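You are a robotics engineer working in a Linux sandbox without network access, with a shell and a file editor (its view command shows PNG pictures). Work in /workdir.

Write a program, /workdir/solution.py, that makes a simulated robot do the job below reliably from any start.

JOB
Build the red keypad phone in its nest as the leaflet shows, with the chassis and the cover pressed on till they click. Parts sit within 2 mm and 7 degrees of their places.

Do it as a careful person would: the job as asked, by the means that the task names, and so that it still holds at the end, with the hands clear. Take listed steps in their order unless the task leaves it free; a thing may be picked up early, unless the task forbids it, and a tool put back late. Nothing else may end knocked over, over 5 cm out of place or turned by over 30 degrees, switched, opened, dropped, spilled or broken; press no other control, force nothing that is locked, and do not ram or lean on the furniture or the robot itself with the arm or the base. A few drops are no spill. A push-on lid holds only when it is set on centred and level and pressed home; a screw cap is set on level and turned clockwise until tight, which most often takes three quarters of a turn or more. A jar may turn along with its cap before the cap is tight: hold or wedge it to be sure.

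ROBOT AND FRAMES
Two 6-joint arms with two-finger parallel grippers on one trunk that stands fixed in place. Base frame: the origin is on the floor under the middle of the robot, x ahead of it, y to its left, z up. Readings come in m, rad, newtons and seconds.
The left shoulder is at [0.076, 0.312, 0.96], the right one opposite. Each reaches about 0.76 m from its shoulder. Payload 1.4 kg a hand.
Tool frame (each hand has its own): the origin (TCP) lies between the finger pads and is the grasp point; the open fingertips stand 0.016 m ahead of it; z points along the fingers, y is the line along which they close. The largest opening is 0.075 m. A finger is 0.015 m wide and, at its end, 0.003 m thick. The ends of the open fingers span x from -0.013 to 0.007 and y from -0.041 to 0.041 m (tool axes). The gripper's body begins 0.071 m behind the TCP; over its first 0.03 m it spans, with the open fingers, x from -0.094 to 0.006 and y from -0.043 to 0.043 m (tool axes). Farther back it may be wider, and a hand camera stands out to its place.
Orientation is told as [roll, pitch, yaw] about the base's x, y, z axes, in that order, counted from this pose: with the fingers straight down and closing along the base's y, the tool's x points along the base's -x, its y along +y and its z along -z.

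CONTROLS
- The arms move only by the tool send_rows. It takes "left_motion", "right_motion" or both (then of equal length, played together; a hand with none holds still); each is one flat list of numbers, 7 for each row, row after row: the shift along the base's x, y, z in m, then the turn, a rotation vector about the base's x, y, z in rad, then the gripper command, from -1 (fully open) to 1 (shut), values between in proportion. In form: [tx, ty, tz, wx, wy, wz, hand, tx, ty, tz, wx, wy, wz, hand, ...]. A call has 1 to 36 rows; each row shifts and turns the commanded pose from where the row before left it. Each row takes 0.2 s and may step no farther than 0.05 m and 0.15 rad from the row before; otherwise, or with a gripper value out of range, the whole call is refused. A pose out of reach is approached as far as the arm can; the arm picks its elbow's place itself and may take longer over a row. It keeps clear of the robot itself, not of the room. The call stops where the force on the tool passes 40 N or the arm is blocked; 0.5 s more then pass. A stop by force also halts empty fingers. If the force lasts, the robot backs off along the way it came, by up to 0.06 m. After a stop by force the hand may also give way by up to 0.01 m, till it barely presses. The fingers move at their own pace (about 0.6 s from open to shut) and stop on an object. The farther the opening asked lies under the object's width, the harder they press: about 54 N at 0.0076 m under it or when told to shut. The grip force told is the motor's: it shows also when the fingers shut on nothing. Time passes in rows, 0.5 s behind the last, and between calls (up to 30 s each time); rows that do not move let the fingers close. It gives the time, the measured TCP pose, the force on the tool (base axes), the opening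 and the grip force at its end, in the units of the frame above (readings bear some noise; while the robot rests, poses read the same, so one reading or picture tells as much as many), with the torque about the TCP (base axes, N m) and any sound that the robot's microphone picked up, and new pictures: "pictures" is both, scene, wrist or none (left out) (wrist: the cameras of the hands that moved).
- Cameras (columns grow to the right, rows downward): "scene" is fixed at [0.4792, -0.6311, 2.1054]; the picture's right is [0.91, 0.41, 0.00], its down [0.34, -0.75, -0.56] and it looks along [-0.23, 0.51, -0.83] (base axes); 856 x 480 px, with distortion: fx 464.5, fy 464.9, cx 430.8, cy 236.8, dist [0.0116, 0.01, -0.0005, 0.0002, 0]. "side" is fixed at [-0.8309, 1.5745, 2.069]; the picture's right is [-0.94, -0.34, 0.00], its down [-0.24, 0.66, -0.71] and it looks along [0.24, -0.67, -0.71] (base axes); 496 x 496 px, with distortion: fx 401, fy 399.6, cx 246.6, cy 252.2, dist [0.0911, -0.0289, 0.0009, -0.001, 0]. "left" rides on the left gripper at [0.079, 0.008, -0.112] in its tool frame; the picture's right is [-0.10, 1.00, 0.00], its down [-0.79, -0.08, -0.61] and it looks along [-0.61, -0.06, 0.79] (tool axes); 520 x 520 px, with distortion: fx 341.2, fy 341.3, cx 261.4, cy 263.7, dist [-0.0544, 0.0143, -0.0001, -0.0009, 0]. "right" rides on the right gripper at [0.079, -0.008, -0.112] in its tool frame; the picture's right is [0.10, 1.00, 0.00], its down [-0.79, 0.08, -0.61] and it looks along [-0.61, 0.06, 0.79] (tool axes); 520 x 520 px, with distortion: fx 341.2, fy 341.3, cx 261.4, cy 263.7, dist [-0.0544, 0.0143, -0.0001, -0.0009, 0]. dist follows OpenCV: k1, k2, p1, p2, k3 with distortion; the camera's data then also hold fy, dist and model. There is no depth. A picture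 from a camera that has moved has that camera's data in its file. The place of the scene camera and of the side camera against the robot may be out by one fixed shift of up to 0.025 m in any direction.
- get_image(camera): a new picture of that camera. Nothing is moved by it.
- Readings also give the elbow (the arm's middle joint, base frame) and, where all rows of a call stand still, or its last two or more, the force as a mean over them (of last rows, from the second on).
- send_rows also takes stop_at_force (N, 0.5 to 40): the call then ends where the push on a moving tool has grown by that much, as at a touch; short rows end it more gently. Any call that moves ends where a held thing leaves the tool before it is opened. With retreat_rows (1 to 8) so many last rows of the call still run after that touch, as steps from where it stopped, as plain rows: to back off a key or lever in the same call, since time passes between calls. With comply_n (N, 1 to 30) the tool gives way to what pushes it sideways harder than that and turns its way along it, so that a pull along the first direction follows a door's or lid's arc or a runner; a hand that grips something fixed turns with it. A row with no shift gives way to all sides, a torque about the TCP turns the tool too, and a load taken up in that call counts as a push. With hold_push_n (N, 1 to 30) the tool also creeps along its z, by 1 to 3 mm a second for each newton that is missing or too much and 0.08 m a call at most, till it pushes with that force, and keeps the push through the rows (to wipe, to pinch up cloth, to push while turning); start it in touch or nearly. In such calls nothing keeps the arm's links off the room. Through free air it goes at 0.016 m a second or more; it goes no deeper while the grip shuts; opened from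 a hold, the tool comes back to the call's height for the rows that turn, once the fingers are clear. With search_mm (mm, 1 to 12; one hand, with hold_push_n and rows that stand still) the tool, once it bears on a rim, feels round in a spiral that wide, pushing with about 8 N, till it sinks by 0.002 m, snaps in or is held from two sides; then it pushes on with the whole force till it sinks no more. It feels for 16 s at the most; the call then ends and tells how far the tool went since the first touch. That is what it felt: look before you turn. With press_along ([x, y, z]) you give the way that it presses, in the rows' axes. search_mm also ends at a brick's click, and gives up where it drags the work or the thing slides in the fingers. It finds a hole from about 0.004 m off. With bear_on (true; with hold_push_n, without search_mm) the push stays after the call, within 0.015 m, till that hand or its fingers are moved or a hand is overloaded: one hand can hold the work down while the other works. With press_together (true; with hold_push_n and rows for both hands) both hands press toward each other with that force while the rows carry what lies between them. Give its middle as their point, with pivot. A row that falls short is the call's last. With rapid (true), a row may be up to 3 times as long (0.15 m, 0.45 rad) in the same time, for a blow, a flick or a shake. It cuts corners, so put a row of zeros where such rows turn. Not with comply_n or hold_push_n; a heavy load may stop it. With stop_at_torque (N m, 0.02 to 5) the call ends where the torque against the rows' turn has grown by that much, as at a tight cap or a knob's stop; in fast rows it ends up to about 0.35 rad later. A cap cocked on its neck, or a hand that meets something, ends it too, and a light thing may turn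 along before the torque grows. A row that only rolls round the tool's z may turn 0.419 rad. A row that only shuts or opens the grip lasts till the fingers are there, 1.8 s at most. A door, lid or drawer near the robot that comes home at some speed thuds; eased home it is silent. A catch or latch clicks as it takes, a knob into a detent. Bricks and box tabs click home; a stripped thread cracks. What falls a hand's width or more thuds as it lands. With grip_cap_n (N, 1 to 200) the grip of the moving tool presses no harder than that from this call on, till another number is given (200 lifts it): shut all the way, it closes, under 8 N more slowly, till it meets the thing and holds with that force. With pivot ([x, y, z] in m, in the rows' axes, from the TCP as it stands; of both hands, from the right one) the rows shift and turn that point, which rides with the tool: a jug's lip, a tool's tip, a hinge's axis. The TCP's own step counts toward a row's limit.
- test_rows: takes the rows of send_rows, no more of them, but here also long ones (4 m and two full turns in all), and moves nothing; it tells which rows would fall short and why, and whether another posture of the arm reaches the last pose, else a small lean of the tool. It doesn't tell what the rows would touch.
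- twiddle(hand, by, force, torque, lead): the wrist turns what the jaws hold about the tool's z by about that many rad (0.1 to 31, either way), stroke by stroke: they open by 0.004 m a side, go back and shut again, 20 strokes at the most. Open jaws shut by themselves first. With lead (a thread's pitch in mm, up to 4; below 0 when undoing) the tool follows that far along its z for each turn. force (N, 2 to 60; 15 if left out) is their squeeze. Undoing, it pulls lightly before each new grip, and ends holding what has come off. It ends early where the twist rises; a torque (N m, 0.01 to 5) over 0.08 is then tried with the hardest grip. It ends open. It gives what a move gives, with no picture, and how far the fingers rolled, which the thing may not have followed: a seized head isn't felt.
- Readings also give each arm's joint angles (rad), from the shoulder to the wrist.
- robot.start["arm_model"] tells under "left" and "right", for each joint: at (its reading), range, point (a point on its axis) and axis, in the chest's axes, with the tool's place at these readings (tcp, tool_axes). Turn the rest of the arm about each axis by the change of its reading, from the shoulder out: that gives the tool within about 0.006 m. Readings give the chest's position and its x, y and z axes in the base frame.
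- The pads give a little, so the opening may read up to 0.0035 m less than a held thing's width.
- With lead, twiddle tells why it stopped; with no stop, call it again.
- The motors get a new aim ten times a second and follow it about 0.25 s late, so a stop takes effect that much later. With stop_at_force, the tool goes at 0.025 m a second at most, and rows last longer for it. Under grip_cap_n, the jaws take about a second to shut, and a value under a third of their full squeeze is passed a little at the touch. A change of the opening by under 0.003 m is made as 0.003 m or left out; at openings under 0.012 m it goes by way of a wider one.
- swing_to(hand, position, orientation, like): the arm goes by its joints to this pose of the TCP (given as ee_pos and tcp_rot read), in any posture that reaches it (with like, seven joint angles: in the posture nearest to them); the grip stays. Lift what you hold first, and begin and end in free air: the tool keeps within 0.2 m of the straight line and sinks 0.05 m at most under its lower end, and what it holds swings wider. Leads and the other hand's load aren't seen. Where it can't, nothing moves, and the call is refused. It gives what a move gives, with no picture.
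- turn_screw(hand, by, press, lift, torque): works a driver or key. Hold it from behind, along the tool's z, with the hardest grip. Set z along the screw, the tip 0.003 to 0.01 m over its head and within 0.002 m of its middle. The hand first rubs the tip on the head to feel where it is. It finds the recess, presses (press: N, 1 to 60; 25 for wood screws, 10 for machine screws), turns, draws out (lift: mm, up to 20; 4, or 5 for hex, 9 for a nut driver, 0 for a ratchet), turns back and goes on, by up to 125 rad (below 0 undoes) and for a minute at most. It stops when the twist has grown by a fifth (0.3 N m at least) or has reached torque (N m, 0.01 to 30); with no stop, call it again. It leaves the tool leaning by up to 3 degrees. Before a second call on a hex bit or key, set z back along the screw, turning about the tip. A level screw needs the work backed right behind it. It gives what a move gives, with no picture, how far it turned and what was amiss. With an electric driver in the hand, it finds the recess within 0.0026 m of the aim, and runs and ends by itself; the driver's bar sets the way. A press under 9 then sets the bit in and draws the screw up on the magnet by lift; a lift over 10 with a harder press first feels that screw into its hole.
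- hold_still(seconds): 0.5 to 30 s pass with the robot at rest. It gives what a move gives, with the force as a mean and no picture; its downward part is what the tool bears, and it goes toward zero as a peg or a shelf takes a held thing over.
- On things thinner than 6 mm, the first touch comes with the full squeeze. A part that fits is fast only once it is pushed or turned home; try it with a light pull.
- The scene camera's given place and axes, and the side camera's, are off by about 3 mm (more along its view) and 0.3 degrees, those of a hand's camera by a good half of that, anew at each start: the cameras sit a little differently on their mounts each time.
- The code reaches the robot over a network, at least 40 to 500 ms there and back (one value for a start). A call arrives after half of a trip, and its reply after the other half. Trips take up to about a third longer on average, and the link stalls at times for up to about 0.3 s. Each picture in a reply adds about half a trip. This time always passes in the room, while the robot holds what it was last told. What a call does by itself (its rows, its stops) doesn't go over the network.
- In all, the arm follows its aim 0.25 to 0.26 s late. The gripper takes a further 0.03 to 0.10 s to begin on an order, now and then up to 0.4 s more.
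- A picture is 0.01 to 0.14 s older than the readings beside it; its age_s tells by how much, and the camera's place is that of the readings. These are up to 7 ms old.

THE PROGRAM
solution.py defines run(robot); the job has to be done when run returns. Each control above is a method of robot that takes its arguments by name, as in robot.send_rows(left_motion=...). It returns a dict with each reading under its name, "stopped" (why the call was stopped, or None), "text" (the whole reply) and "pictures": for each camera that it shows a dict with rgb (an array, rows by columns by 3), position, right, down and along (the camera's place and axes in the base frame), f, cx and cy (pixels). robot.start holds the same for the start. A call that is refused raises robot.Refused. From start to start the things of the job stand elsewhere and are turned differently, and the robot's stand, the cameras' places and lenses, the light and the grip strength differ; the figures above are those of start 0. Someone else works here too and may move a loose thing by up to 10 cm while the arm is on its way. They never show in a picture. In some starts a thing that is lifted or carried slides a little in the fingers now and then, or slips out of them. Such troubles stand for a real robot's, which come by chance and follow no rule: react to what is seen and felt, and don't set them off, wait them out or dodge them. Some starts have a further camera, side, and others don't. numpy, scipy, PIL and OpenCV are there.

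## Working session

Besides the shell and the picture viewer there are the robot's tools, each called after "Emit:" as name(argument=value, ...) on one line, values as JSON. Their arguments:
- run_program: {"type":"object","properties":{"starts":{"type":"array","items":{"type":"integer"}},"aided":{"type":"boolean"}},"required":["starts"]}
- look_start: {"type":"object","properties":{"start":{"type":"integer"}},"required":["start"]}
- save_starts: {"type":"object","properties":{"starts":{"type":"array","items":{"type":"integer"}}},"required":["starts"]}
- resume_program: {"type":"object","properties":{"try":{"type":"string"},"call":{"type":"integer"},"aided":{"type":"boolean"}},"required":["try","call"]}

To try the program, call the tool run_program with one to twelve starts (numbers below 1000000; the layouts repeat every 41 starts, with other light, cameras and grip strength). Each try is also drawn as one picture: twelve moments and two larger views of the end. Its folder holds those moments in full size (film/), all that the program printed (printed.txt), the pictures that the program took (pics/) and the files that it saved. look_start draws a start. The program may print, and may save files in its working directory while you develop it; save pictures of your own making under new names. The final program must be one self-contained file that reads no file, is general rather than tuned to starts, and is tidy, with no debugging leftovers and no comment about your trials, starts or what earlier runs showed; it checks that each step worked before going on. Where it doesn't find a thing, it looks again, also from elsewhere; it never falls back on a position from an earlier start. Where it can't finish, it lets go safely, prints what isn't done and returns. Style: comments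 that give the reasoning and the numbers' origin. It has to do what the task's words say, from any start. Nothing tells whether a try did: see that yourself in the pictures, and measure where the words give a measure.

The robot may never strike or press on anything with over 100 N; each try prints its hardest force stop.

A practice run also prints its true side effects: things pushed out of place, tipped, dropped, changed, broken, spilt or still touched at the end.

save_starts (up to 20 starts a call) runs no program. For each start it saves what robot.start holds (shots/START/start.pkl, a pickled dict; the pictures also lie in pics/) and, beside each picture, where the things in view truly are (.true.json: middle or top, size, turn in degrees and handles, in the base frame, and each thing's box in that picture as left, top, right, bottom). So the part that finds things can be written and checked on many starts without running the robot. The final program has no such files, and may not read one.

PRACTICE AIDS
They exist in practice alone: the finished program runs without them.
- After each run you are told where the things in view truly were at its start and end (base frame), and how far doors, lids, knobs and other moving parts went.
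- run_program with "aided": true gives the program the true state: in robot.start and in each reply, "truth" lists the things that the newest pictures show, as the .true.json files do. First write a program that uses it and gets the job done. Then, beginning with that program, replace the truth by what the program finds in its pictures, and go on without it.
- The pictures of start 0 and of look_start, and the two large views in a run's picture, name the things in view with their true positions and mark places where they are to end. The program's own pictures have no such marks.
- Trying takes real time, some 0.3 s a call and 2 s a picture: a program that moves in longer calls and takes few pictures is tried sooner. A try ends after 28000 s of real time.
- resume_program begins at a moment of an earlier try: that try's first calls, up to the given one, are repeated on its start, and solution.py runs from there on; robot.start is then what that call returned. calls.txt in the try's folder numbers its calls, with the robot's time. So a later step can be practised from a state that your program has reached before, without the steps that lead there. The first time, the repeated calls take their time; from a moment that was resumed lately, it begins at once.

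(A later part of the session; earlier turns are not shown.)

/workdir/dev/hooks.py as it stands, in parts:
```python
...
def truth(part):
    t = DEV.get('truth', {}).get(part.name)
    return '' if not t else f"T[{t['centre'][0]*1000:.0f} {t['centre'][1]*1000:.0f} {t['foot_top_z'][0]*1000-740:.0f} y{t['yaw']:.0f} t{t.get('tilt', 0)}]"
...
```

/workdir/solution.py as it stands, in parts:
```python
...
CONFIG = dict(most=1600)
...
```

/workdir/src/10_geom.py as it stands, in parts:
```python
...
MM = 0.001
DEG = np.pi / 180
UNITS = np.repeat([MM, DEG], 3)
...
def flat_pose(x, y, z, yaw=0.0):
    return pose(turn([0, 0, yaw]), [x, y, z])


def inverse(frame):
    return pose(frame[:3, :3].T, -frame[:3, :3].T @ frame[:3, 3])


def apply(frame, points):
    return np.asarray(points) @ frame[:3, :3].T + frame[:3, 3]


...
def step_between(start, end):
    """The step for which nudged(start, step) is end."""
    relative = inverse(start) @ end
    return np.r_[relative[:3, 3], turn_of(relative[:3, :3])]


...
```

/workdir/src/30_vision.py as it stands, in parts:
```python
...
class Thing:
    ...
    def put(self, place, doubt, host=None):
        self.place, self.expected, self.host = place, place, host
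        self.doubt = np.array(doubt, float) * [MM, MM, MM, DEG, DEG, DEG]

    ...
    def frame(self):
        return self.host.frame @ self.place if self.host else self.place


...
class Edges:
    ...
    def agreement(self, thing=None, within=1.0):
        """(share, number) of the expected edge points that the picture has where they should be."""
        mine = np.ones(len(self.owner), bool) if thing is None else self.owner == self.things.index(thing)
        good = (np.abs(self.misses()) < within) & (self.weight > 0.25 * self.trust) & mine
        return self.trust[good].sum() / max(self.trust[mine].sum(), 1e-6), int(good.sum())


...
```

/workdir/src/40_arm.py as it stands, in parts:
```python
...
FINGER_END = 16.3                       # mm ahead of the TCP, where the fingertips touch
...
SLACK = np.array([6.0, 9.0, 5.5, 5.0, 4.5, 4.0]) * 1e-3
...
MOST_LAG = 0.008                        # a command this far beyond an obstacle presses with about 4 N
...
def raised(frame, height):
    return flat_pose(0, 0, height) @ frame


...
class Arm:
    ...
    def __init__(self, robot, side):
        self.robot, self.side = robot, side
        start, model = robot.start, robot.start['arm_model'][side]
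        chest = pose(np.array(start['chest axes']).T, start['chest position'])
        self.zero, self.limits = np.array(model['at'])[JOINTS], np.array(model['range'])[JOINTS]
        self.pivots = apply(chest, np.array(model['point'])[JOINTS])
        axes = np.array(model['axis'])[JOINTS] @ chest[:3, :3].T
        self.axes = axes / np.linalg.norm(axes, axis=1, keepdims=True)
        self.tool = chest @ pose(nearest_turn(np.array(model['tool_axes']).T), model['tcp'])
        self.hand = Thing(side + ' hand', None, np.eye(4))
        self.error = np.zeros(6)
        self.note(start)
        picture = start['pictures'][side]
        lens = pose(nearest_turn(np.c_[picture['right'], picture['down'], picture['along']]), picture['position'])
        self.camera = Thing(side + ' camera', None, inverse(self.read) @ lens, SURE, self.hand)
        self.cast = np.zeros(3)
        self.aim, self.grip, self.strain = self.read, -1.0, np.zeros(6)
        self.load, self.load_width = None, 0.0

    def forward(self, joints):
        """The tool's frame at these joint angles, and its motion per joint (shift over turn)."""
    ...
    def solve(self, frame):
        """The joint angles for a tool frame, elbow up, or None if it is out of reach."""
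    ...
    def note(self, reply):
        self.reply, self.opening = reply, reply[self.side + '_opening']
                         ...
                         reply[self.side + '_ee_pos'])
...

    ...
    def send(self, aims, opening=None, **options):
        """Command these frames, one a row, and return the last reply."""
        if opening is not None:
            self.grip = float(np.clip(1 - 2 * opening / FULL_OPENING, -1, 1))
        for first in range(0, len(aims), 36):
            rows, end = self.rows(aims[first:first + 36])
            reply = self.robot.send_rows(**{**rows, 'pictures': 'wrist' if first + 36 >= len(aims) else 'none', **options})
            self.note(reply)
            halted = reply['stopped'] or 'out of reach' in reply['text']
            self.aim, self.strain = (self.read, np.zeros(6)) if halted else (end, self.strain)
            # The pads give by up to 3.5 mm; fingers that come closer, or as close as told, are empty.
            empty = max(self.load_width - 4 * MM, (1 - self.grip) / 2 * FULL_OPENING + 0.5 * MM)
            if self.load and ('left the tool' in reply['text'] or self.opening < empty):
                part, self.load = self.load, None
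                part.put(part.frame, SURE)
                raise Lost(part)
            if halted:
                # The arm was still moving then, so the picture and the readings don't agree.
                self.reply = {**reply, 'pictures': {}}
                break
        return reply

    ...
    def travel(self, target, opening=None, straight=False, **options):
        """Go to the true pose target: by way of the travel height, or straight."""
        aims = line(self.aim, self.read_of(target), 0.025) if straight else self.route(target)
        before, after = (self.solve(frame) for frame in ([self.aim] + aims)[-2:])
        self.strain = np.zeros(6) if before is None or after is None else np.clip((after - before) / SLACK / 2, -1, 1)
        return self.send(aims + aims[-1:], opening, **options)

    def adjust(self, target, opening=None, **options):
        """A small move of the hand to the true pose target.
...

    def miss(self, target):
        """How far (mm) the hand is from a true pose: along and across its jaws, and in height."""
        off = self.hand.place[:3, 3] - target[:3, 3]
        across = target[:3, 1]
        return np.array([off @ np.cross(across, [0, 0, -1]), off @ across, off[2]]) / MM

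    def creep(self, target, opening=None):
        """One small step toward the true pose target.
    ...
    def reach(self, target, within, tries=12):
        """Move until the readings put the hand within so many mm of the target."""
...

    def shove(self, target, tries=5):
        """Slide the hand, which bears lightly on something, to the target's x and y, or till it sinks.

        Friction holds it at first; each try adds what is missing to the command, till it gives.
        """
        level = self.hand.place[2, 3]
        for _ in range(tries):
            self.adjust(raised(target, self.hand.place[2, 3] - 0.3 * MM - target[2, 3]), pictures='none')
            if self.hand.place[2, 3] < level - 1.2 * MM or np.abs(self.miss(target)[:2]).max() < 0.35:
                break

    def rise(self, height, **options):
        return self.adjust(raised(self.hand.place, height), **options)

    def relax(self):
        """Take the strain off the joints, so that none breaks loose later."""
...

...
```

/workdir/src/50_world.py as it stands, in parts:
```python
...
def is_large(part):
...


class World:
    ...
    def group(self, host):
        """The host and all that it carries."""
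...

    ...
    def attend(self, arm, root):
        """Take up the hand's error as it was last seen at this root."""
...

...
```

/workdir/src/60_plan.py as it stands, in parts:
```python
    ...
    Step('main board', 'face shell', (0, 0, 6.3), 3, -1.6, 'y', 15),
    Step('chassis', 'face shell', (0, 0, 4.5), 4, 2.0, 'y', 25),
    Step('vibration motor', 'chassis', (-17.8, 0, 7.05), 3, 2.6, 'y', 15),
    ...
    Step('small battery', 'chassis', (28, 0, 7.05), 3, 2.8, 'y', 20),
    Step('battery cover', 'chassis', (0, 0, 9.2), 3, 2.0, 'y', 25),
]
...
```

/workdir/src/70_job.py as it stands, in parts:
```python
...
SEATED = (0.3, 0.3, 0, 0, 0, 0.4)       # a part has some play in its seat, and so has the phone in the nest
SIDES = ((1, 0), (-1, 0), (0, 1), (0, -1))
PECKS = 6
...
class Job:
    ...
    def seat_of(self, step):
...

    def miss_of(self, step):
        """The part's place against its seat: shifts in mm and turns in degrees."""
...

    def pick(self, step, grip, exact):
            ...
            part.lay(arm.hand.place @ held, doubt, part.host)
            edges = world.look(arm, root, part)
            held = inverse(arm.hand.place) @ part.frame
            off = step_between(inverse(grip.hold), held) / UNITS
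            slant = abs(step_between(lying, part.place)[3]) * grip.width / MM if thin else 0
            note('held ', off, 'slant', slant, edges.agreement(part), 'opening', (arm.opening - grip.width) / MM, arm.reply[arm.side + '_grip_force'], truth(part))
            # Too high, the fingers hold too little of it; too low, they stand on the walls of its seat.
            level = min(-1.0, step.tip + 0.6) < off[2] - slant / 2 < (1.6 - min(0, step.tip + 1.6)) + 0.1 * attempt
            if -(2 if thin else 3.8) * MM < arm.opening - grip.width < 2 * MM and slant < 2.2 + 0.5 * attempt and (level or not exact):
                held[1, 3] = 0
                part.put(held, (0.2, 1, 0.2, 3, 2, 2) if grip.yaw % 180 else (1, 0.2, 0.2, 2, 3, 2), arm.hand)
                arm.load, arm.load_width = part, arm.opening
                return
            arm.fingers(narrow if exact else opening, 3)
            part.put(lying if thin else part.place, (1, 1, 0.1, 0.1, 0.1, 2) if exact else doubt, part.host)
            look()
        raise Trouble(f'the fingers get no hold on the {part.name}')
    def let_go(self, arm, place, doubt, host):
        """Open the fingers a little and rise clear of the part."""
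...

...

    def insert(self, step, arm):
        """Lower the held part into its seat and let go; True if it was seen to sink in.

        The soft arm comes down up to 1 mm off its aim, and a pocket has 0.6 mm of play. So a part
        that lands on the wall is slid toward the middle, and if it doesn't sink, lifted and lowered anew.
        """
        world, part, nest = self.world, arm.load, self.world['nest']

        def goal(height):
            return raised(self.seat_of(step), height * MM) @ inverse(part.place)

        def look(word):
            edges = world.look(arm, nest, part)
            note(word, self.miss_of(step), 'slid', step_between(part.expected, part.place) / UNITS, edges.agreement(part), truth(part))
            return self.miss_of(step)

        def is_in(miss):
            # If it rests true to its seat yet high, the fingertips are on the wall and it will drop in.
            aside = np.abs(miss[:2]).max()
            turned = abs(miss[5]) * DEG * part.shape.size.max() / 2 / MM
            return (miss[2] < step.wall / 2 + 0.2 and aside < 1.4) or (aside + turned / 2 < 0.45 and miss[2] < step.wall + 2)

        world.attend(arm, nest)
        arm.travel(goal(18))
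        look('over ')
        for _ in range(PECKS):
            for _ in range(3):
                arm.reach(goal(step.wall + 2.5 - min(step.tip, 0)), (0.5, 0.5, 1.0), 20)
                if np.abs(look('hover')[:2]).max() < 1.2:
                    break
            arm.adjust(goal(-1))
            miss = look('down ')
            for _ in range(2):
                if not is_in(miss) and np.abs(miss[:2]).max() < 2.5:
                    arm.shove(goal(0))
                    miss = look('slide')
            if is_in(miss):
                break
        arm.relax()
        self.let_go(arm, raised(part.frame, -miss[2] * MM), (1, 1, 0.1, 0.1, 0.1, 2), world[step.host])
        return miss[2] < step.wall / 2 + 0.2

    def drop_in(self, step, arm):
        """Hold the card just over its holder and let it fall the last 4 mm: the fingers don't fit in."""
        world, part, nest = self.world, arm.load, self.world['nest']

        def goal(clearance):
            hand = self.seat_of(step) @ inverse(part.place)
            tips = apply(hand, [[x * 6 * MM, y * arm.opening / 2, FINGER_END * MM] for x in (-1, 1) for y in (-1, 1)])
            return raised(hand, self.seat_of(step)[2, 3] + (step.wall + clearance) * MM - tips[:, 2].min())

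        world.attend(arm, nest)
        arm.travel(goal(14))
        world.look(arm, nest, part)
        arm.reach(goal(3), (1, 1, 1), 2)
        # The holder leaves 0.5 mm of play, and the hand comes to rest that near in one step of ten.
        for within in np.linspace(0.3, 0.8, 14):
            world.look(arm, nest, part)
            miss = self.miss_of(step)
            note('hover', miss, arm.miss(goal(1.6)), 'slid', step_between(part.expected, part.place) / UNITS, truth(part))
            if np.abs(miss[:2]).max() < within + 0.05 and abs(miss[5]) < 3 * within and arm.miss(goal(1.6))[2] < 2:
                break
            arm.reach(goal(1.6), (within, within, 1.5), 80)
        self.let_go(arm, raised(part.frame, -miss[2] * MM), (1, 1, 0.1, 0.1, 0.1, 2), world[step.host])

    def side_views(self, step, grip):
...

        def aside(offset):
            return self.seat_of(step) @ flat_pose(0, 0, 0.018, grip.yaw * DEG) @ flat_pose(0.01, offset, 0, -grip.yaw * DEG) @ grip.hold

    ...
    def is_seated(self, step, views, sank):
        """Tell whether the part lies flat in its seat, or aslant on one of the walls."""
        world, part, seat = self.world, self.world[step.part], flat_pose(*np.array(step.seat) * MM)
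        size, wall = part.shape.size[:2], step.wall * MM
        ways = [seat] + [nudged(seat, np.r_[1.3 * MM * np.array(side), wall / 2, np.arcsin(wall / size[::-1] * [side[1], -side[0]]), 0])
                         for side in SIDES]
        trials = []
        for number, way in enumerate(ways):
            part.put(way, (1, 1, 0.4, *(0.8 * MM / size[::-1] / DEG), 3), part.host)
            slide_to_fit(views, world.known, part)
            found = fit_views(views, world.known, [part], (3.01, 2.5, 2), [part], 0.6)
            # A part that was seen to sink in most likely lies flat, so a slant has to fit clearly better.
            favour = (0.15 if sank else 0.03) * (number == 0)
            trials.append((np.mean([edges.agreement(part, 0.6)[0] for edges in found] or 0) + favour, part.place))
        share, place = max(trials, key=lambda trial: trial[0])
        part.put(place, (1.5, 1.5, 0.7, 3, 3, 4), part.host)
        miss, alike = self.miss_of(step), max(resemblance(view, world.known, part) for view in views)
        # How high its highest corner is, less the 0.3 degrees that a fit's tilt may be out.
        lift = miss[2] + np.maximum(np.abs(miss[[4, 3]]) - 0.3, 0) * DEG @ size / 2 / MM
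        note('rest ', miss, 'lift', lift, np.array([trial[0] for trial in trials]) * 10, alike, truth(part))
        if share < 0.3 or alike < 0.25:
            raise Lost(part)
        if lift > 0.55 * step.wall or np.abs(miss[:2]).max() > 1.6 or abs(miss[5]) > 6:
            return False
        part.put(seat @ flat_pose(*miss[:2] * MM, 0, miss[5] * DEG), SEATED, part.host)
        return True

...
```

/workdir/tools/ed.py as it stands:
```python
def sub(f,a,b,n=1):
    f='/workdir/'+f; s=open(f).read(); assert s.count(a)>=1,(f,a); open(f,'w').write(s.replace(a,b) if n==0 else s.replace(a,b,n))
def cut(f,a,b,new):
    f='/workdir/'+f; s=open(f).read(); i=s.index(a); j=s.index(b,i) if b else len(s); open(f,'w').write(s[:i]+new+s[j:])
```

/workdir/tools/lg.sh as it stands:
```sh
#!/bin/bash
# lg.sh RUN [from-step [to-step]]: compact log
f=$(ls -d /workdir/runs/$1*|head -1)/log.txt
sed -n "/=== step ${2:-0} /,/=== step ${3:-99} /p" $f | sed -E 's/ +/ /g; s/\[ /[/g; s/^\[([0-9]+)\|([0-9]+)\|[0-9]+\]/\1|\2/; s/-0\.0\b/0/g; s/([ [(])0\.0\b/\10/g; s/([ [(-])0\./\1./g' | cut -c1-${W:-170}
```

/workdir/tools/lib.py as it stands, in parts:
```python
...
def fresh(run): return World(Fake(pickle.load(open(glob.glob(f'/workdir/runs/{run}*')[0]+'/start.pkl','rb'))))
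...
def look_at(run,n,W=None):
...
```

```bash
cd /workdir; W=150 tools/lg.sh 040_start84 0 | head -230
```

```text
7|6 === step 0 face shell
9|6 grip left 0 0 direct
10|7 pick [3.7 -2.1 24.2] (.48 205) .94
11|8 pick [1.1 -.7 5.9] (.44 199) .93
18|9 pick [-.7 -1.1 -.5] (.76 341) .92
19|10 held [-.3 -.3 .6 -1.4 -.7 .2] slant 0 (.72 325) opening -.60 16.10 T[280 214 10 y-95 t2]
20|11 over [2.1 -2.0 19.9 -.4 0 -.1] slid [-.1 -.2 .2 -.3 .2 -.2] (.97 438) T[382 8 27 y-90 t1]
40|12 hover [.1 -.7 6.1 -.2 .2 -.1] slid [-.1 -.2 .2 -.5 .2 -.2] (.97 438) T[383 10 13 y-90 t1]
41|13 down [2.8 .9 4.0 .3 -.5 -.1] slid [-.1 -.2 .2 -.5 .2 -.2] (.97 439) T[385 7 12 y-90 t0]
44|14 hover [.7 -.7 6.7 -.1 -.1 -.1] slid [-.1 -.2 .2 -.5 .2 -.2] (.97 439) T[383 9 14 y-90 t1]
45|15 down [1.1 .2 2.0 .1 -.2 -.1] slid [-.1 -.2 .2 -.5 .2 -.2] (.97 425) T[384 9 10 y-90 t0]
50|17 rest [-.2 0 .2 0 0 -.3] lift .18 [9.8 8.2 9.1 9.5 8.6] .99 T[384 10 8 y-90 t0]
50|17 === step 1 microphone
51|17 grip left 0 5 direct
52|18 pick [.5 .7 25.6] (1 88) .91
53|19 pick [-.7 .2 9.5] (1 92) .92
62|20 pick [.7 -.3 -.6] (.85 79) .88
63|21 held [.7 .1 .9 -.1 0 .2] slant 0 (.78 48) opening -.70 18.00 T[506 151 10 y-94 t3]
64|22 over [.1 .4 21.2 .2 0 .3] slid [-.1 0 0 .1 .2 .4] (.65 30) T[384 -43 31 y-90 t3]
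72|23 hover [0 .5 4.2 -.6 -.2 -.3] slid [0 0 0 -.2 -.4 .2] (.69 40) T[384 -43 14 y-91 t3]
73|24 down [-.6 .2 1.2 .2 .5 .1] slid [-.1 0 0 0 .1 .1] (.47 24) T[384 -43 11 y-90 t3]
78|26 rest [.1 -.1 0 1.2 -.9 1.3] lift .16 [9.5 8.1 7.8 7.9 7.9] .85 T[384 -44 9 y-91 t0]
78|26 === step 2 earpiece
79|26 grip left 0 0 direct
80|27 pick [-1.6 1.6 28.3] (1 93) .95
81|28 pick [.7 -1.0 4.2] (.99 96) .95
97|29 pick [.8 -.7 .1] (.96 95) .95
98|30 held [.7 0 -.4 -.1 -.3 .1] slant 0 (1 51) opening -.70 9.90 T[513 235 10 y-95 t0]
99|31 over [1.5 1.6 22.6 .7 -2.1 -.2] slid [.1 0 0 .2 -1.2 -.2] (.88 54) T[386 62 32 y-90 t1]
108|32 hover [0 -.2 3.8 0 1.3 0] slid [-.1 0 0 .1 -.1 -.3] (.79 31) T[384 63 13 y-90 t2]
109|33 down [-1.6 .2 2.3 .4 -.5 .3] slid [0 0 0 .1 -.4 -.1] (.81 32) T[384 65 12 y-90 t0]
115|34 slide [-.6 1.0 .9 .3 -.2 -.2] slid [0 0 0 .3 -.5 -.3] (.91 42) T[385 64 11 y-90 t1]
120|36 rest [.3 -.2 0 .2 -1.1 .2] lift .04 [9.9 8.5 8.2 8.3 8.3] .72 T[384 63 9 y-90 t0]
120|36 === step 3 keypad
121|36 grip left 0 0 direct
122|37 pick [-.6 .3 29.0] (.99 172) .98
123|38 pick [1.9 -2.6 3.4] (.99 186) .98
140|39 pick [.8 -.6 -1.1] (1 190) .97
141|40 held [.5 0 -.2 .4 -.1 -.3] slant 0 (1 157) opening -.90 14.20 T[440 157 10 y-95 t1]
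142|41 over [-.1 1.5 20.8 .7 .2 0] slid [0 0 0 .3 0 0] (.97 139) T[385 -13 30 y-90 t1]
144|42 hover [-.1 .1 4.9 .2 .2 .2] slid [0 0 0 .2 .1 .1] (.99 156) T[384 -13 15 y-90 t1]
145|43 down [-.2 -.6 .2 -.1 .3 .2] slid [0 0 0 .3 .1 .1] (1 150) T[383 -13 10 y-90 t0]
150|45 rest [-.1 .4 .1 0 .2 .1] lift .06 [9.6 8.3 8.1 8.1 8.0] .95 T[385 -14 9 y-90 t0]
150|45 === step 4 display
151|45 grip left 0 0 direct
152|46 pick [-2.1 2.8 29.6] (1 134) .99
153|47 pick [1.0 -2.1 4.6] (1 143) .98
170|48 pick [.7 .1 -.2] (1 144) .98
171|49 held [.8 -.1 -.1 -.3 -.3 -.2] slant 0 (1 111) opening -.60 14.40 T[448 241 10 y-95 t0]
172|50 over [.8 2.3 21.1 0 .2 0] slid [-.1 -.1 0 -.1 .1 0] (.94 103) T[387 33 31 y-90 t1]
174|51 hover [-.7 0 5.1 .1 -.6 .1] slid [.1 -.1 0 0 -.8 0] (.98 89) T[384 35 15 y-90 t1]
175|52 down [.7 .5 .4 .3 .1 -.2] slid [0 -.1 0 -.1 -.5 0] (.99 111) T[385 33 10 y-90 t1]
180|54 rest [.4 .1 -.1 .5 -.2 .4] lift -.01 [9.9 8.8 9.0 8.3 8.3] .95 T[384 33 9 y-90 t0]
180|54 === step 5 main board
181|54 grip left 0 0 direct
182|55 pick [-1.9 -.1 27.9] (.94 255) .82
183|56 pick [2.5 -.5 2.0] (.95 266) .81
190|57 pick [-.9 -.4 -.7] (.98 277) .81
191|58 held [-.8 -.1 .7 .4 .1 0] slant .22 (.99 244) opening -.60 14.00 T[365 206 10 y-95 t0]
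192|59 over [-.3 1.8 21.7 .5 -.4 .3] slid [0 -.1 0 .1 -.1 0] (.95 233) T[386 10 36 y-90 t0]
197|60 hover [.6 -1.1 5.5 -.5 .3 0] slid [0 0 0 -.1 0 0] (.95 235) T[383 10 19 y-90 t1]
198|61 down [.6 -.4 .4 .1 -.1 .1] slid [.1 0 -.1 -.1 -.1 .1] (.98 201) T[383 10 15 y-90 t0]
203|63 rest [.2 -.2 .2 .1 .6 .5] lift .53 [9.8 8.1 8.3 7.8 8.2] .73 T[384 10 14 y-90 t0]
203|63 === step 6 chassis
205|63 grip right 180 5 direct
206|64 pick [-7.6 -2.4 27.0] (.62 233) .99
207|65 pick [.1 .9 8.4] (.6 228) .99
215|66 pick [.9 -.5 -.7] (.55 213) .99
216|67 held [-1.5 -.1 .4 .2 .3 .1] slant 0 (.56 210) opening -.60 26.50 T[245 -129 3 y-83 t0]
217|68 over [-2.6 -6.1 21.4 -.2 .6 -.1] slid [-.1 0 0 .3 -.1 0] (.58 208) T[378 14 32 y-90 t1]
234|69 hover [.9 1.7 6.7 -.1 .1 -.2] slid [-.1 0 0 .1 .1 -.1] (.57 206) T[386 10 17 y-90 t1]
238|70 hover [1.2 -.4 4.8 .1 -.3 0] slid [-.1 0 0 .3 .1 0] (.57 207) T[383 10 15 y-90 t2]
239|71 down [-2.3 0 4.4 0 .3 0] slid [-.1 0 0 0 .1 0] (.59 216) T[384 13 16 y-90 t1]
242|72 slide [.6 -2.2 1.9 .2 -.5 0] slid [-.1 0 0 .4 0 -.1] (.57 200) T[382 10 13 y-90 t1]
248|73 slide [.1 -.1 1.9 -.6 .4 0] slid [-.1 -.1 0 -.1 .5 0] (.58 204) T[384 11 14 y-90 t1]
253|75 rest [0 -.3 .8 -.9 .2 .3] lift 1.12 [5.5 3.5 4.4 4.1 4.5] .96 T[384 10 13 y-90 t0]
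257|76 touch [-.3 .4 .2]
258|76 push 6.50 16.00
259|76 push 12.90 32.00
260|76 push 17.20 48.00
261|76 reply: heard: snap
261|76 push 24.00 64.00
263|77 pressed [.5 .3 -.3 0 0 0] T[384 10 12 y-90 t0]
263|77 === step 7 vibration motor
264|77 grip right 180 5 direct
265|78 pick [7.1 -2.9 30.4] (.82 62) .86
266|79 pick [1.6 .1 7.1] (.96 136) .84
276|80 pick [-.5 .3 -.7] (.86 110) .85
277|81 held [-.6 0 -.1 .1 .3 0] slant 0 (.92 83) opening -1.00 14.90 T[478 -213 11 y-97 t0]
278|82 over [-1.4 1.5 20.9 -.1 2.9 -.1] slid [-.1 0 0 0 2.3 0] (.66 57) T[386 27 41 y-91 t0]
290|83 hover [-.7 -.6 5.3 .1 -.2 .1] slid [-.1 0 0 .1 2.1 0] (.69 53) T[384 27 25 y-90 t2]
291|84 down [-.9 .4 .6 .2 -.1 0] slid [0 0 0 -.1 1.9 -.2] (.74 70) T[385 27 21 y-90 t2]
296|86 rest [-.1 -.1 .6 -2.9 -3.7 2.0] lift 1.18 [7.9 4.2 5.7 5.3 5.6] .61 T[384 28 19 y-90 t0]
296|86 === step 8 torch lamp
297|86 grip right 180 10 direct
298|87 pick [-2.2 -.6 29.0] (.99 72) .95
299|88 pick [1.4 1.9 4.0] (.82 63) .89
306|89 pick [.3 .5 -.6] (.78 61) .85
307|90 held [-.8 -.2 1.3 .2 .1 0] slant 0 (.8 34) opening -.80 10.50 T[482 -171 11 y-97 t0]
308|91 over [-.7 -.8 22.1 -.2 .2 .2] slid [0 0 0 0 .1 0] (.38 11) T[399 60 42 y-90 t0]
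318|92 hover [1.6 -.3 5.0 0 0 .2] slid [.2 0 0 0 0 0] (.48 15) T[400 58 25 y-90 t0]
329|93 hover [-.4 .4 5.6 0 .5 -.1] slid [.2 0 0 0 .3 0] (.42 13) T[401 60 25 y-91 t0]
330|94 down [-1.4 1.3 1.2 .4 .6 .3] slid [.2 0 0 .2 .4 .1] (.39 12) T[401 61 21 y-90 t1]
332|95 slide [-.1 -.1 1.1 -.2 0 0] slid [.2 0 0 0 .4 0] (.42 13) T[400 60 21 y-90 t1]
337|97 rest [.1 -.2 .1 -1.6 1.5 .9] lift .32 [11.5 10.0 10.0 10.0 10.0] .66 T[400 60 19 y-90 t0]
337|97 === step 9 camera
338|97 grip right 90 5 direct
339|98 pick [1.4 3.8 27.1] (.78 54) .92
340|99 pick [.8 -1.9 4.3] (.81 65) .96
349|100 pick [-1.4 -2.0 -.7] (.81 55) .97
350|101 held [-.1 -1.0 .7 -.1 .1 .5] slant 0 (.59 29) opening -.80 10.60 T[488 -128 11 y-97 t0]
351|102 over [1.3 -1.7 22.9 -.8 .1 .9] slid [0 0 0 -.3 0 0] (.5 20) T[375 60 41 y-90 t0]
360|103 hover [1.1 .3 3.4 -.4 0 -.1] slid [0 1.0 0 -.8 .1 -.1] (.27 21) T[376 60 22 y-91 t1]
361|104 down [-.5 1.5 3.1 -.1 .2 -.1] slid [0 .9 0 -.7 0 -.1] (.2 17) T[378 61 21 y-91 t1]
365|105 slide [.1 .4 3.8 .1 -.2 0] slid [0 1.0 0 -.9 0 0] (.23 19) T[376 61 22 y-91 t2]
370|107 rest [-.7 .8 -.6 -1.6 -2.9 -.9] lift -.17 [7.1 6.0 6.4 5.5 6.1] .93 T[377 61 19 y-90 t0]
370|107 === step 10 aerial
371|107 grip right 180 0 direct
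372|108 pick [-4.2 -1.8 32.1] (.99 78) .91
373|109 pick [3.9 .8 4.6] (.67 56) .88
380|110 pick [-.8 .8 -.5] (.67 56) .90
381|111 held [.7 -.1 1.1 -.1 0 -.5] slant 0 (.61 41) opening -.70 10.90 T[411 -189 10 y-97 t1]
382|112 over [-.6 3.8 25.0 .2 .8 .4] slid [.1 0 0 0 .2 0] (.6 41) T[387 -43 44 y-90 t1]
402|113 hover [-.5 -1.2 4.8 0 -.4 .3] slid [.1 0 0 .1 -.2 .1] (.58 40) T[383 -43 24 y-90 t1]
403|114 down [-.5 2.7 3.9 .2 .6 -.3] slid [.1 0 0 0 -.2 -.1] (.52 37) T[387 -43 23 y-90 t1]
413|115 hover [.5 .7 5.7 .3 0 0] slid [.1 0 0 0 -.2 .1] (.58 40) T[385 -44 25 y-90 t1]
414|116 down [-1.5 1.0 1.3 .1 .4 .1] slid [0 0 0 .1 -.1 .1] (.54 37) T[385 -42 20 y-90 t1]
420|117 slide [-.1 .5 1.2 -.1 -.1 -.3] slid [0 0 0 0 0 -.1] (.42 23) T[384 -44 20 y-90 t1]
425|119 rest [.2 .2 .1 -.4 -2.3 0] lift .21 [10.4 6.1 9.0 8.6 8.2] .78 T[384 -44 19 y-91 t0]
425|119 === step 11 loudspeaker
426|119 grip right 180 5 direct
427|120 pick [.9 -2.4 29.9] (.77 112) .93
428|121 pick [1.6 2.8 4.7] (.73 103) .96
439|122 pick [.1 -.1 .3] (.69 102) .97
440|123 held [.3 .1 .3 .3 -.2 0] slant 0 (.42 47) opening -.50 15.60 T[406 -241 10 y-97 t0]
441|124 over [-2.9 -.1 21.5 -.7 -1.1 .1] slid [0 0 0 -.1 -1.2 0] (.47 63) T[384 45 40 y-91 t1]
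445|125 hover [1.0 -.7 4.8 -.1 1.1 -.2] slid [-.3 0 0 -.3 .2 -.3] (.33 41) T[384 41 23 y-91 t1]
446|126 down [.2 .8 1.1 .4 1.2 .1] slid [-.3 0 0 -.2 .9 -.1] (.5 59) T[385 42 20 y-90 t1]
451|128 rest [-.4 .3 -.1 -.1 -.7 -.2] lift -.01 [10.5 7.4 9.1 9.1 8.6] .88 T[385 42 19 y-90 t0]
451|128 === step 12 test card
452|128 grip right 180 0 direct
453|129 pick [-3.5 .2 28.7] (.89 132) .97
454|130 pick [1.6 .5 2.1] (.87 132) .98
467|131 pick [.6 .2 -.3] (.9 138) .98
468|132 held [-.4 -.3 .5 .7 .6 .3] slant .21 (.96 94) opening -.55 12.10 T[473 -257 10 y-97 t0]
472|134 hover [.7 -1.5 4.9 .2 -.3 .1] [.7 1.5 -1.7] slid [0 -.1 0 .4 2.9 -.2] T[383 12 26 y-91 t4]
482|135 hover [-1.0 -.6 6.3 -.1 -1.2 -.2] [-1.3 .6 -.1] slid [.1 -.2 0 .2 1.7 -.5] T[384 14 28 y-90 t4]
490|136 hover [-.3 -.3 7.1 -.2 -.6 .1] [-.4 .2 .7] slid [.2 -.2 0 .2 1.1 -.5] T[384 13 29 y-90 t3]
494|138 rest [.9 -.2 .4 -1.1 .2 -.6] lift .58 [9.9 7.0 4.3 7.5 7.6] .81 T[384 12 22 y-91 t0]
494|138 === step 13 small battery
495|138 grip right 180 0 direct
496|139 pick [-5.3 1.3 27.3] (.84 106) .97
497|140 pick [3.1 .7 5.1] (.92 116) .98
504|141 pick [.1 -.5 -.5] (.89 113) .99
505|142 held [.1 0 .9 -.1 .3 -.1] slant 0 (.9 88) opening -.80 16.90 T[420 -128 10 y-97 t0]
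506|143 over [.5 .8 22.1 -.4 .3 .5] slid [0 0 0 -.3 .1 .3] (.91 78) T[385 -19 41 y-90 t0]
523|144 hover [-.3 -1.1 5.3 0 1.4 .2] slid [0 0 0 -.4 1.5 .3] (.77 72) T[383 -18 24 y-90 t1]
524|145 down [-1.7 2.8 5.6 0 .2 .5] slid [0 0 0 -.6 1.2 .6] (.79 74) T[387 -17 24 y-91 t1]
544|146 hover [-.8 0 5.7 .8 .1 -.7] slid [0 -.1 0 0 1.4 0] (.81 76) T[384 -18 24 y-91 t2]
545|147 down [-.6 -.3 .7 -.1 1.5 .3] slid [.1 -.1 0 .3 2.6 -.2] (.79 74) T[383 -18 19 y-90 t1]
550|149 rest [-.5 .2 .1 -.3 1.3 -.1] lift .39 [10.5 8.6 8.9 8.4 8.6] .77 T[384 -18 19 y-91 t0]
550|149 === step 14 battery cover
551|149 reply: right hand would fall short: row 6 (row 6: the arm would meet the robot's body; short by .038 m and .017 rad; no clear posture reaches 
552|149 reply: right hand would fall short: row 6 (row 6: the arm would meet the robot's body; short by .055 m and .035 rad; no clear posture reaches 
553|149 reply: right hand would fall short: row 6 (row 6: the arm would meet the robot's body; short by .042 m and .087 rad; no clear posture reaches 
556|149 grip right 0 20 staged
557|150 pick [4.6 -12.3 37.3] (.98 128) .87
558|151 pick [2.2 3.6 7.8] (.93 127) .79
566|152 pick [-1.3 .8 -.5] (.88 120) .77
567|153 held [-1.5 0 .6 .1 .5 -.5] slant 0 (.9 107) opening -.80 26.40 T[598 -300 0 y19 t0]
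569|154 stage [2.1 .8 -.5 0 -.4 -.1] T[272 13 25 y60 t1]
575|154 grip left 0 0 direct
576|155 pick [-1.8 -6.6 28.8] (.92 109) .78
577|156 pick [.6 1.5 8.9] (.85 113) .79
585|157 pick [-.4 1.2 -.9] (.82 108) .79
586|158 held [-.1 -.1 .1 -.1 .1 -.1] slant 0 (.92 107) opening -.40 22.10 T[272 15 0 y60 t0]
587|159 over [.4 -.5 19.5 -.4 0 .3] slid [0 0 0 -.3 -.1 .2] (.82 93) T[384 9 41 y-90 t0]
593|160 hover [-.8 1.1 4.5 .4 .1 -.2] slid [0 -.1 0 -.1 -.1 0] (.86 93) T[386 11 26 y-90 t0]
594|161 down [.8 .5 1.2 .1 -.4 .2] slid [0 0 0 0 -.1 .1] (.8 91) T[385 9 22 y-90 t0]
599|163 rest [.3 -.2 -.5 .1 .1 .2] lift -.55 [7.8 5.0 4.8 4.2 5.2] .83 T[384 10 20 y-90 t0]
603|164 touch [0 .3 -.4]
604|164 push 8.00 16.00
605|164 push 13.40 32.00
606|164 reply: heard: snap
606|164 push 18.30 48.00
608|165 pressed [.2 .2 -1.0 0 0 .1] T[384 10 19 y-90 t0]
608|165 === step 15 end
```

```bash
cd /workdir; cat tools/lib.py; cat > tools/x1.py <<'E'
import sys, glob, re, pickle, numpy as np
sys.path.insert(0,'tools')
from lib import *
rows=[]
for run in ['040_start84','040_start90','040_start102','040_start112','040_start121']:
    log=open(f'runs/{run}/log.txt').read()
    looks=[int(m.group(1)) for m in re.finditer(r'\[\d+\|(\d+)\|\d+\] over ',log)]
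    for n in looks:
        w,arm,view,ck=load_look(run,n)[:4] if False else (None,)*4
E
echo
```

```text
import pickle,sys,glob,json,time; sys.path.insert(0,'/workdir/tools')
for f in sorted(glob.glob('/workdir/src/[1-8]*.py')): exec(compile(open(f).read(),f,'exec'))
np.set_printoptions(precision=2,suppress=True,linewidth=200)
def note(*a): pass
def record(*a): pass
def truths(s):
    T={}
    for f in glob.glob(f'/workdir/shots/{s%41}/pics/*.true.json'):
        for t in json.load(open(f))['things']: T[t['name']]=t
    return T
def draw(v,e,sc=2,crop=None):
    im=cv2.resize(v.rgb[...,::-1],None,fx=sc,fy=sc,interpolation=cv2.INTER_CUBIC)
    if e is not None:
        u=v.pixels(e.in_camera()); r=e.misses()
        for a,b,w,t in zip(u,r,e.weight,e.trust):
            c=(0,255,0) if abs(b)<1 and w>.25*t else ((255,0,255) if w>.25*t else (255,255,0))
            cv2.circle(im,tuple((((a+.5)*sc-.5)*8).astype(int)),4+sc*2,c,-1,cv2.LINE_AA,3)
    if crop: im=im[crop[1]*sc:crop[3]*sc,crop[0]*sc:crop[2]*sc]
    return np.ascontiguousarray(im[::-1,::-1])
def sheet(name,ims,n):
    ims=list(ims)
    while len(ims)%n: ims.append(ims[0]*0)
    cv2.imwrite('/workdir/view/'+name,np.vstack([np.hstack(ims[i:i+n]) for i in range(0,len(ims),n)]))
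def replies(run):
    out=[]
    with open(glob.glob(f'/workdir/runs/{run}*')[0]+'/replies.pkl','rb') as f:
        while True:
            try: out.append(pickle.load(f))
            except EOFError: return out
class Fake:
    def __init__(s,st): s.start=st
def fresh(run): return World(Fake(pickle.load(open(glob.glob(f'/workdir/runs/{run}*')[0]+'/start.pkl','rb'))))
_h={}; exec(open('/workdir/dev/hooks.py').read().replace('np.set_printoptions','#'),{**globals()},_h); load_state=_h['load_state']
def look_at(run,n,W=None):
    W=W or fresh(run); L=pickle.load(open(glob.glob(f'/workdir/runs/{run}*')[0]+f'/looks/{n:03d}.pkl','rb')); load_state(W,L['state'])
    arm=W.arms[L['side']]; pic=dict(L['pic']); pic['rgb']=cv2.imdecode(pic['rgb'],1)
    v=View(pic,arm.camera,L['opening']); v.cast=arm.cast; v.read=L['read']
    return W,arm,v,L
def truth(part): return ''
```

```bash
cd /workdir; cat > tools/x1.py <<'E'
import sys, re
sys.path.insert(0,'tools')
from lib import *
rows=[]
for run in ['040_start84','040_start90','040_start102','040_start112','040_start121','040_start82']:
    log=open(f'runs/{run}/log.txt').read()
    looks=[int(m.group(1)) for m in re.finditer(r'\[\d+\|(\d+)\|\d+\] over ',log)]
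    W=fresh(run); r=[]
    for n in looks:
        W,arm,v,L=look_at(run,n,W)
        lag=(arm.aim-arm.read)[:3,3]/MM
        pred=(arm.forward(arm.solve(arm.read)+arm.strain*SLACK)[0]-arm.read)[:3,3]/MM
        r.append(np.r_[lag,lag-pred])
    r=np.array(r); print(run,len(r),r.mean(0),r.std(0),np.abs(r).max(0))
E
python tools/x1.py
```

```text
040_start84 14 [-0.69 -0.04 -3.34  0.12 -0.41 -0.03] [0.78 1.3  0.71 0.93 0.68 1.29] [2.2  2.4  4.5  2.27 1.66 2.12]
040_start90 14 [-1.48 -1.04 -3.99 -0.49 -0.69 -0.66] [1.11 1.07 1.31 1.52 0.82 2.03] [2.8  2.9  6.2  2.52 2.48 4.  ]
040_start102 14 [-1.84 -0.69 -3.14 -0.75 -0.23  0.23] [0.89 1.19 0.53 1.35 0.73 1.29] [3.3  3.   4.2  2.85 1.81 1.87]
040_start112 14 [-0.73  0.64 -3.35  0.25  0.06  0.07] [0.52 0.89 0.52 0.68 0.98 1.37] [1.6  2.2  4.3  1.33 1.96 2.22]
040_start121 14 [-0.34  0.61 -2.75  0.59  0.2   0.57] [1.07 0.9  1.88 0.89 1.07 2.02] [3.2  2.   4.9  2.02 2.15 4.95]
040_start82 8 [-2.26  1.8  -2.16 -1.    1.04  1.89] [1.53 1.31 3.46 1.62 1.41 3.01] [5.6  4.7  6.2  4.85 4.22 8.96]
```

```bash
cd /workdir; PYTHONPATH=tools python - <<'E'
from ed import *
f='src/40_arm.py'
sub(f,"""        self.aim, self.grip, self.strain = self.read, -1.0, np.zeros(6)
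""","""        self.aim, self.grip, self.strain, self.adrift = self.read, -1.0, np.zeros(6), False
""")
sub(f,"""            halted = reply['stopped'] or 'out of reach' in reply['text']
            self.aim, self.strain = (self.read, np.zeros(6)) if halted else (end, self.strain)
""","""            halted = bool(reply['stopped']) or 'out of reach' in reply['text']
            self.aim, self.strain, self.adrift = (self.read, np.zeros(6), True) if halted else (end, self.strain, self.adrift)
""")
sub(f,"""        return self.send(aims + aims[-1:], opening, **options)

    def adjust""","""        adrift, self.adrift = self.adrift, False
        self.send(aims + aims[-1:], opening, **options)
        if adrift and not self.adrift:
            # After a halt the robot's aim is known to a centimetre only. In free air it leads the hand by the slack.
            self.aim = flat_pose(*self.forward(self.joints)[1][:3] @ (self.strain * SLACK)) @ self.read

    def adjust""")
cut(f,"    def shove(","    def rise(",'''    def lower(self, target, deep):
        """Feel the way down to the true pose target; under deep (mm) over it, a stop is taken for the bottom.

        What lands on a wall bears on it with some 2 N only, and the next steps slide it off.
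        """
        lowest, stalled = np.inf, 0
        for _ in range(40):
            self.creep(raised(target, (self.miss(target)[2] - 3.5) * MM))
            height, bearing = self.miss(target)[2], (self.read - self.aim)[2, 3] > MOST_LAG - 2.5 * MM
            lowest, stalled = (height, 0) if height < lowest - 0.3 else (lowest, stalled + bearing)
            note('   low', self.miss(target), (self.aim - self.read)[:3, 3] / MM) if CONFIG.get('lows') else None
            if height < 0.5 or stalled >= (2 if height < deep else 10):
                break

''')
sub(f,"""    def miss(self, target):""","""    def fingertips(self, frame):
        \"\"\"The corners of the fingers' ends, with the hand at this frame.\"\"\"
        return apply(frame, [[x * 6 * MM, y * self.opening / 2, FINGER_END * MM] for x in (-1, 1) for y in (-1, 1)])

    def miss(self, target):""")

f='src/60_plan.py'
sub(f,"(0, 0, 4.5), 4, 2.0","(0, 0, 5), 3.5, 2.0")
sub(f,"(0, 0, 9.2), 3, 2.0","(0, 0, 9), 3, 2.0")

f='src/70_job.py'
cut(f,"    def insert(","    def drop_in(",'''    def insert(self, step, arm):
        """Lower the held part into its seat and let go; True if it was seen to sink in.

        The soft arm comes down up to 1 mm off its aim, and a pocket has 0.6 mm of play.
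        So a part that stays on the wall is lifted, looked at and lowered anew.
        """
        world, part, nest = self.world, arm.load, self.world['nest']

        def goal(height):
            return raised(self.seat_of(step), height * MM) @ inverse(part.place)

        def look(word):
            edges = world.look(arm, nest, part)
            note(word, self.miss_of(step), 'slid', step_between(part.expected, part.place) / UNITS, edges.agreement(part), truth(part))
            return self.miss_of(step)

        world.attend(arm, nest)
        arm.travel(goal(18))
        look('over ')
        # Beside a small part the fingertips come to stand on the pocket's wall; pictures tell heights to 0.9 mm.
        standing = 0 if is_large(part) else step.wall - arm.fingertips(inverse(part.place))[:, 2].min() / MM
        deep = np.clip(standing + 0.9, 1.2, step.wall - 0.6)
        for peck in range(PECKS):
            for _ in range(3):
                arm.reach(goal(step.wall + 2.5 - min(step.tip, 0)), (0.7, 0.7, 1.2), 20)
                if np.abs(look('hover')[:2]).max() < 1.4:
                    break
            arm.lower(goal(0), deep)
            miss = look('down ')
            aside = np.abs(miss[:2]).max() + abs(miss[5]) * DEG * part.shape.size.max() / 4 / MM
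            sank = miss[2] < deep and aside < 1.8
            # If it twice rests high yet true to its seat, it is the fingers that keep it up.
            if sank or (peck and aside < 0.3 + 0.15 * peck and miss[2] < step.wall + 2):
                break
        arm.relax()
        self.let_go(arm, raised(part.frame, -miss[2] * MM), JUST_LEFT, world[step.host])
        return sank

''')
sub(f,"""            tips = apply(hand, [[x * 6 * MM, y * arm.opening / 2, FINGER_END * MM] for x in (-1, 1) for y in (-1, 1)])
            return raised(hand, self.seat_of(step)[2, 3] + (step.wall + clearance) * MM - tips[:, 2].min())
""","""            return raised(hand, self.seat_of(step)[2, 3] + (step.wall + clearance) * MM - arm.fingertips(hand)[:, 2].min())
""")
sub(f,"self.let_go(arm, raised(part.frame, -miss[2] * MM), (1, 1, 0.1, 0.1, 0.1, 2), world[step.host])","self.let_go(arm, raised(part.frame, -miss[2] * MM), JUST_LEFT, world[step.host])")
sub(f,"SIDES = (","JUST_LEFT = (1, 1, 1.5, 2, 2, 2)        # in its seat or aslant on a wall\nSIDES = (")
sub(f,"""        def aside(offset):
            return self.seat_of(step) @ flat_pose(0, 0, 0.018, grip.yaw * DEG) @""","""        # The fingertips pass 10 mm over the part, even if it lies on a wall.
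        height = max(0.018, part.shape.size[2] + (step.wall + 10 - step.tip) * MM)

        def aside(offset):
            return self.seat_of(step) @ flat_pose(0, 0, height, grip.yaw * DEG) @""")
sub(f,"""        trials = []
        for number, way in enumerate(ways):
            part.put(way, (1, 1, 0.4, *(0.8 * MM / size[::-1] / DEG), 3), part.host)
""","""        # The errors of models and fits grow with a part's size; a small part's rim is true to 0.3 mm.
        trials, slack = [], np.interp(size.max(), [0.02, 0.12], [0.3, 0.8])
        for number, way in enumerate(ways):
            part.put(way, (1, 1, 0.1 + 0.4 * slack, *(slack * MM / size[::-1] / DEG), 3), world[step.host])
""")
sub(f,"< arm.opening - grip.width < 2 * MM and","< arm.opening - grip.width < 0.8 * MM and")
E
cat tools/s1.py tools/r1.py; grep -h "held " runs/040*/log.txt runs/038*/log.txt | sed -E 's/.*opening ([-0-9.]+).*/\1/' | sort -n | uniq -c | tr '\n' ';'
```

```text
# offline is_seated: s1.py PART run-prefix...
import sys; sys.path.insert(0,'/workdir/tools')
import lib; from lib import *
import re
FOOT={'face shell':8,'main board':14,'chassis':13,'test card':22,'battery cover':20}
def events(part,prefixes,word='rest'):
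    for f in sorted(sum([glob.glob(f'/workdir/runs/{a}*/log.txt') for a in prefixes],[])):
        step=None
        for l in open(f):
            m=re.search(r'=== step (\d+) (.*)',l)
            if m: step=m.group(2); i=int(m.group(1))
            m=re.match(r'\[\d+\|(\d+)\S*\] '+word+r' .*?(T\[(\S+) (\S+) (\S+) y(\S+) t(\d+)\])?$',l.strip())
            if m and step==part:
                ok=m.group(2) and int(m.group(7))==0 and int(m.group(5))==FOOT.get(step,9 if i<6 else 19)
                yield f.split('/')[-2],int(m.group(1)),ok,m.group(2)
def pair(run,n,part):
    W,arm,v,L=look_at(run,n-1); v.pin(W[part].host); W,arm,v2,L=look_at(run,n,W); v2.pin(W[part].host); return W,[v,v2]
if __name__=='__main__':
    part=sys.argv[1]; st=[s for s in STEPS if s.part==part][0]
    for run,n,ok,T in events(part,sys.argv[2:]):
        W,views=pair(run,n,part); j=Job.__new__(Job); j.world=W; out=[]
        lib.note=lambda *a: out.append(a)
        try: r=j.is_seated(st,views,False)
        except Lost: r='lost'
        a=out[-1]; print(run[4:],n,'ok' if ok else 'NOT',r,*[np.round(x,1) if not isinstance(x,str) else x for x in a[1:]],T)
import re,glob,sys,numpy as np
FOOT={'face shell':8,'main board':14,'chassis':12,'test card':22,'battery cover':20}
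D={}
for f in sorted(sum([glob.glob(f'/workdir/runs/{a}*/log.txt') for a in sys.argv[1:]],[])):
    for l in open(f):
        m=re.search(r'=== step (\d+) (.*)',l)
        if m: step=m.group(2); i=int(m.group(1))
        m=re.match(r'\[\d+\|(\d+)\S*\] rest +\[([^\]]*)\] lift (\S+) \[([^\]]*)\] (\S+) T\[(\S+) (\S+) (\S+) y(\S+) t(\d+)',l)
        if m:
            v=np.array(m.group(2).split(),float); foot=int(m.group(8)); t=int(m.group(10))
            ok=t==0 and foot==FOOT.get(step,9 if i<6 else 19)
            D.setdefault(step,[]).append((ok,float(m.group(3)),np.abs(v[:2]).max(),f.split('/')[-2].split('start')[1]+':'+m.group(1),foot,t))
for k,v in D.items():
    g=[x for x in v if x[0]]; b=[x for x in v if not x[0]]
    print(k,'seated lift',*[f'{x:.1f}' for x in sorted(x[1] for x in g)[-6:]],'aside',*[f'{x:.1f}' for x in sorted(x[2] for x in g)[-3:]],f'n={len(g)} | not:',*[f'{x[1]:.1f}/{x[2]:.1f}({x[3]} {x[4]}t{x[5]})' for x in b])
      1 -12.90;      1 -3.55;      1 -3.20;      4 -3.15;      2 -2.95;      1 -2.10;      1 -1.90;      5 -1.30;      5 -1.20;     17 -1.10;     11 -1.00;     35 -0.90;     46 -0.80;     58 -0.70;      2 -0.65;     45 -0.60;      2 -0.55;     30 -0.50;      1 -0.45;     31 -0.40;      1 -0.30;      1 -0.25;      5 -0.20;      4 -0.10;      2 -0.00;      1 [1003|225|1965]    reply: stopped in row 1 (right hand): the held thing left the tool; the commanded pose is now the measured one;      1 [20|10|93]    reply: stopped in row 5 (right hand): the held thing left the tool; the commanded pose is now the measured one;      1 [235|55|426]    reply: stopped in row 17 (left hand): the held thing left the tool; the commanded pose is now the measured one;      1 [312|82|584]    reply: stopped in row 7 (right hand): the held thing left the tool; the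 commanded pose is now the measured one;      1 [367|92|799]    reply: stopped in row 1 (right hand): the held thing left the tool; the commanded pose is now the measured one;      1 [371|92|806]    reply: stopped in row 1 (right hand): the held thing left the tool; the commanded pose is now the measured one;      1 1.70;     11 2.45;     29 2.75;
```

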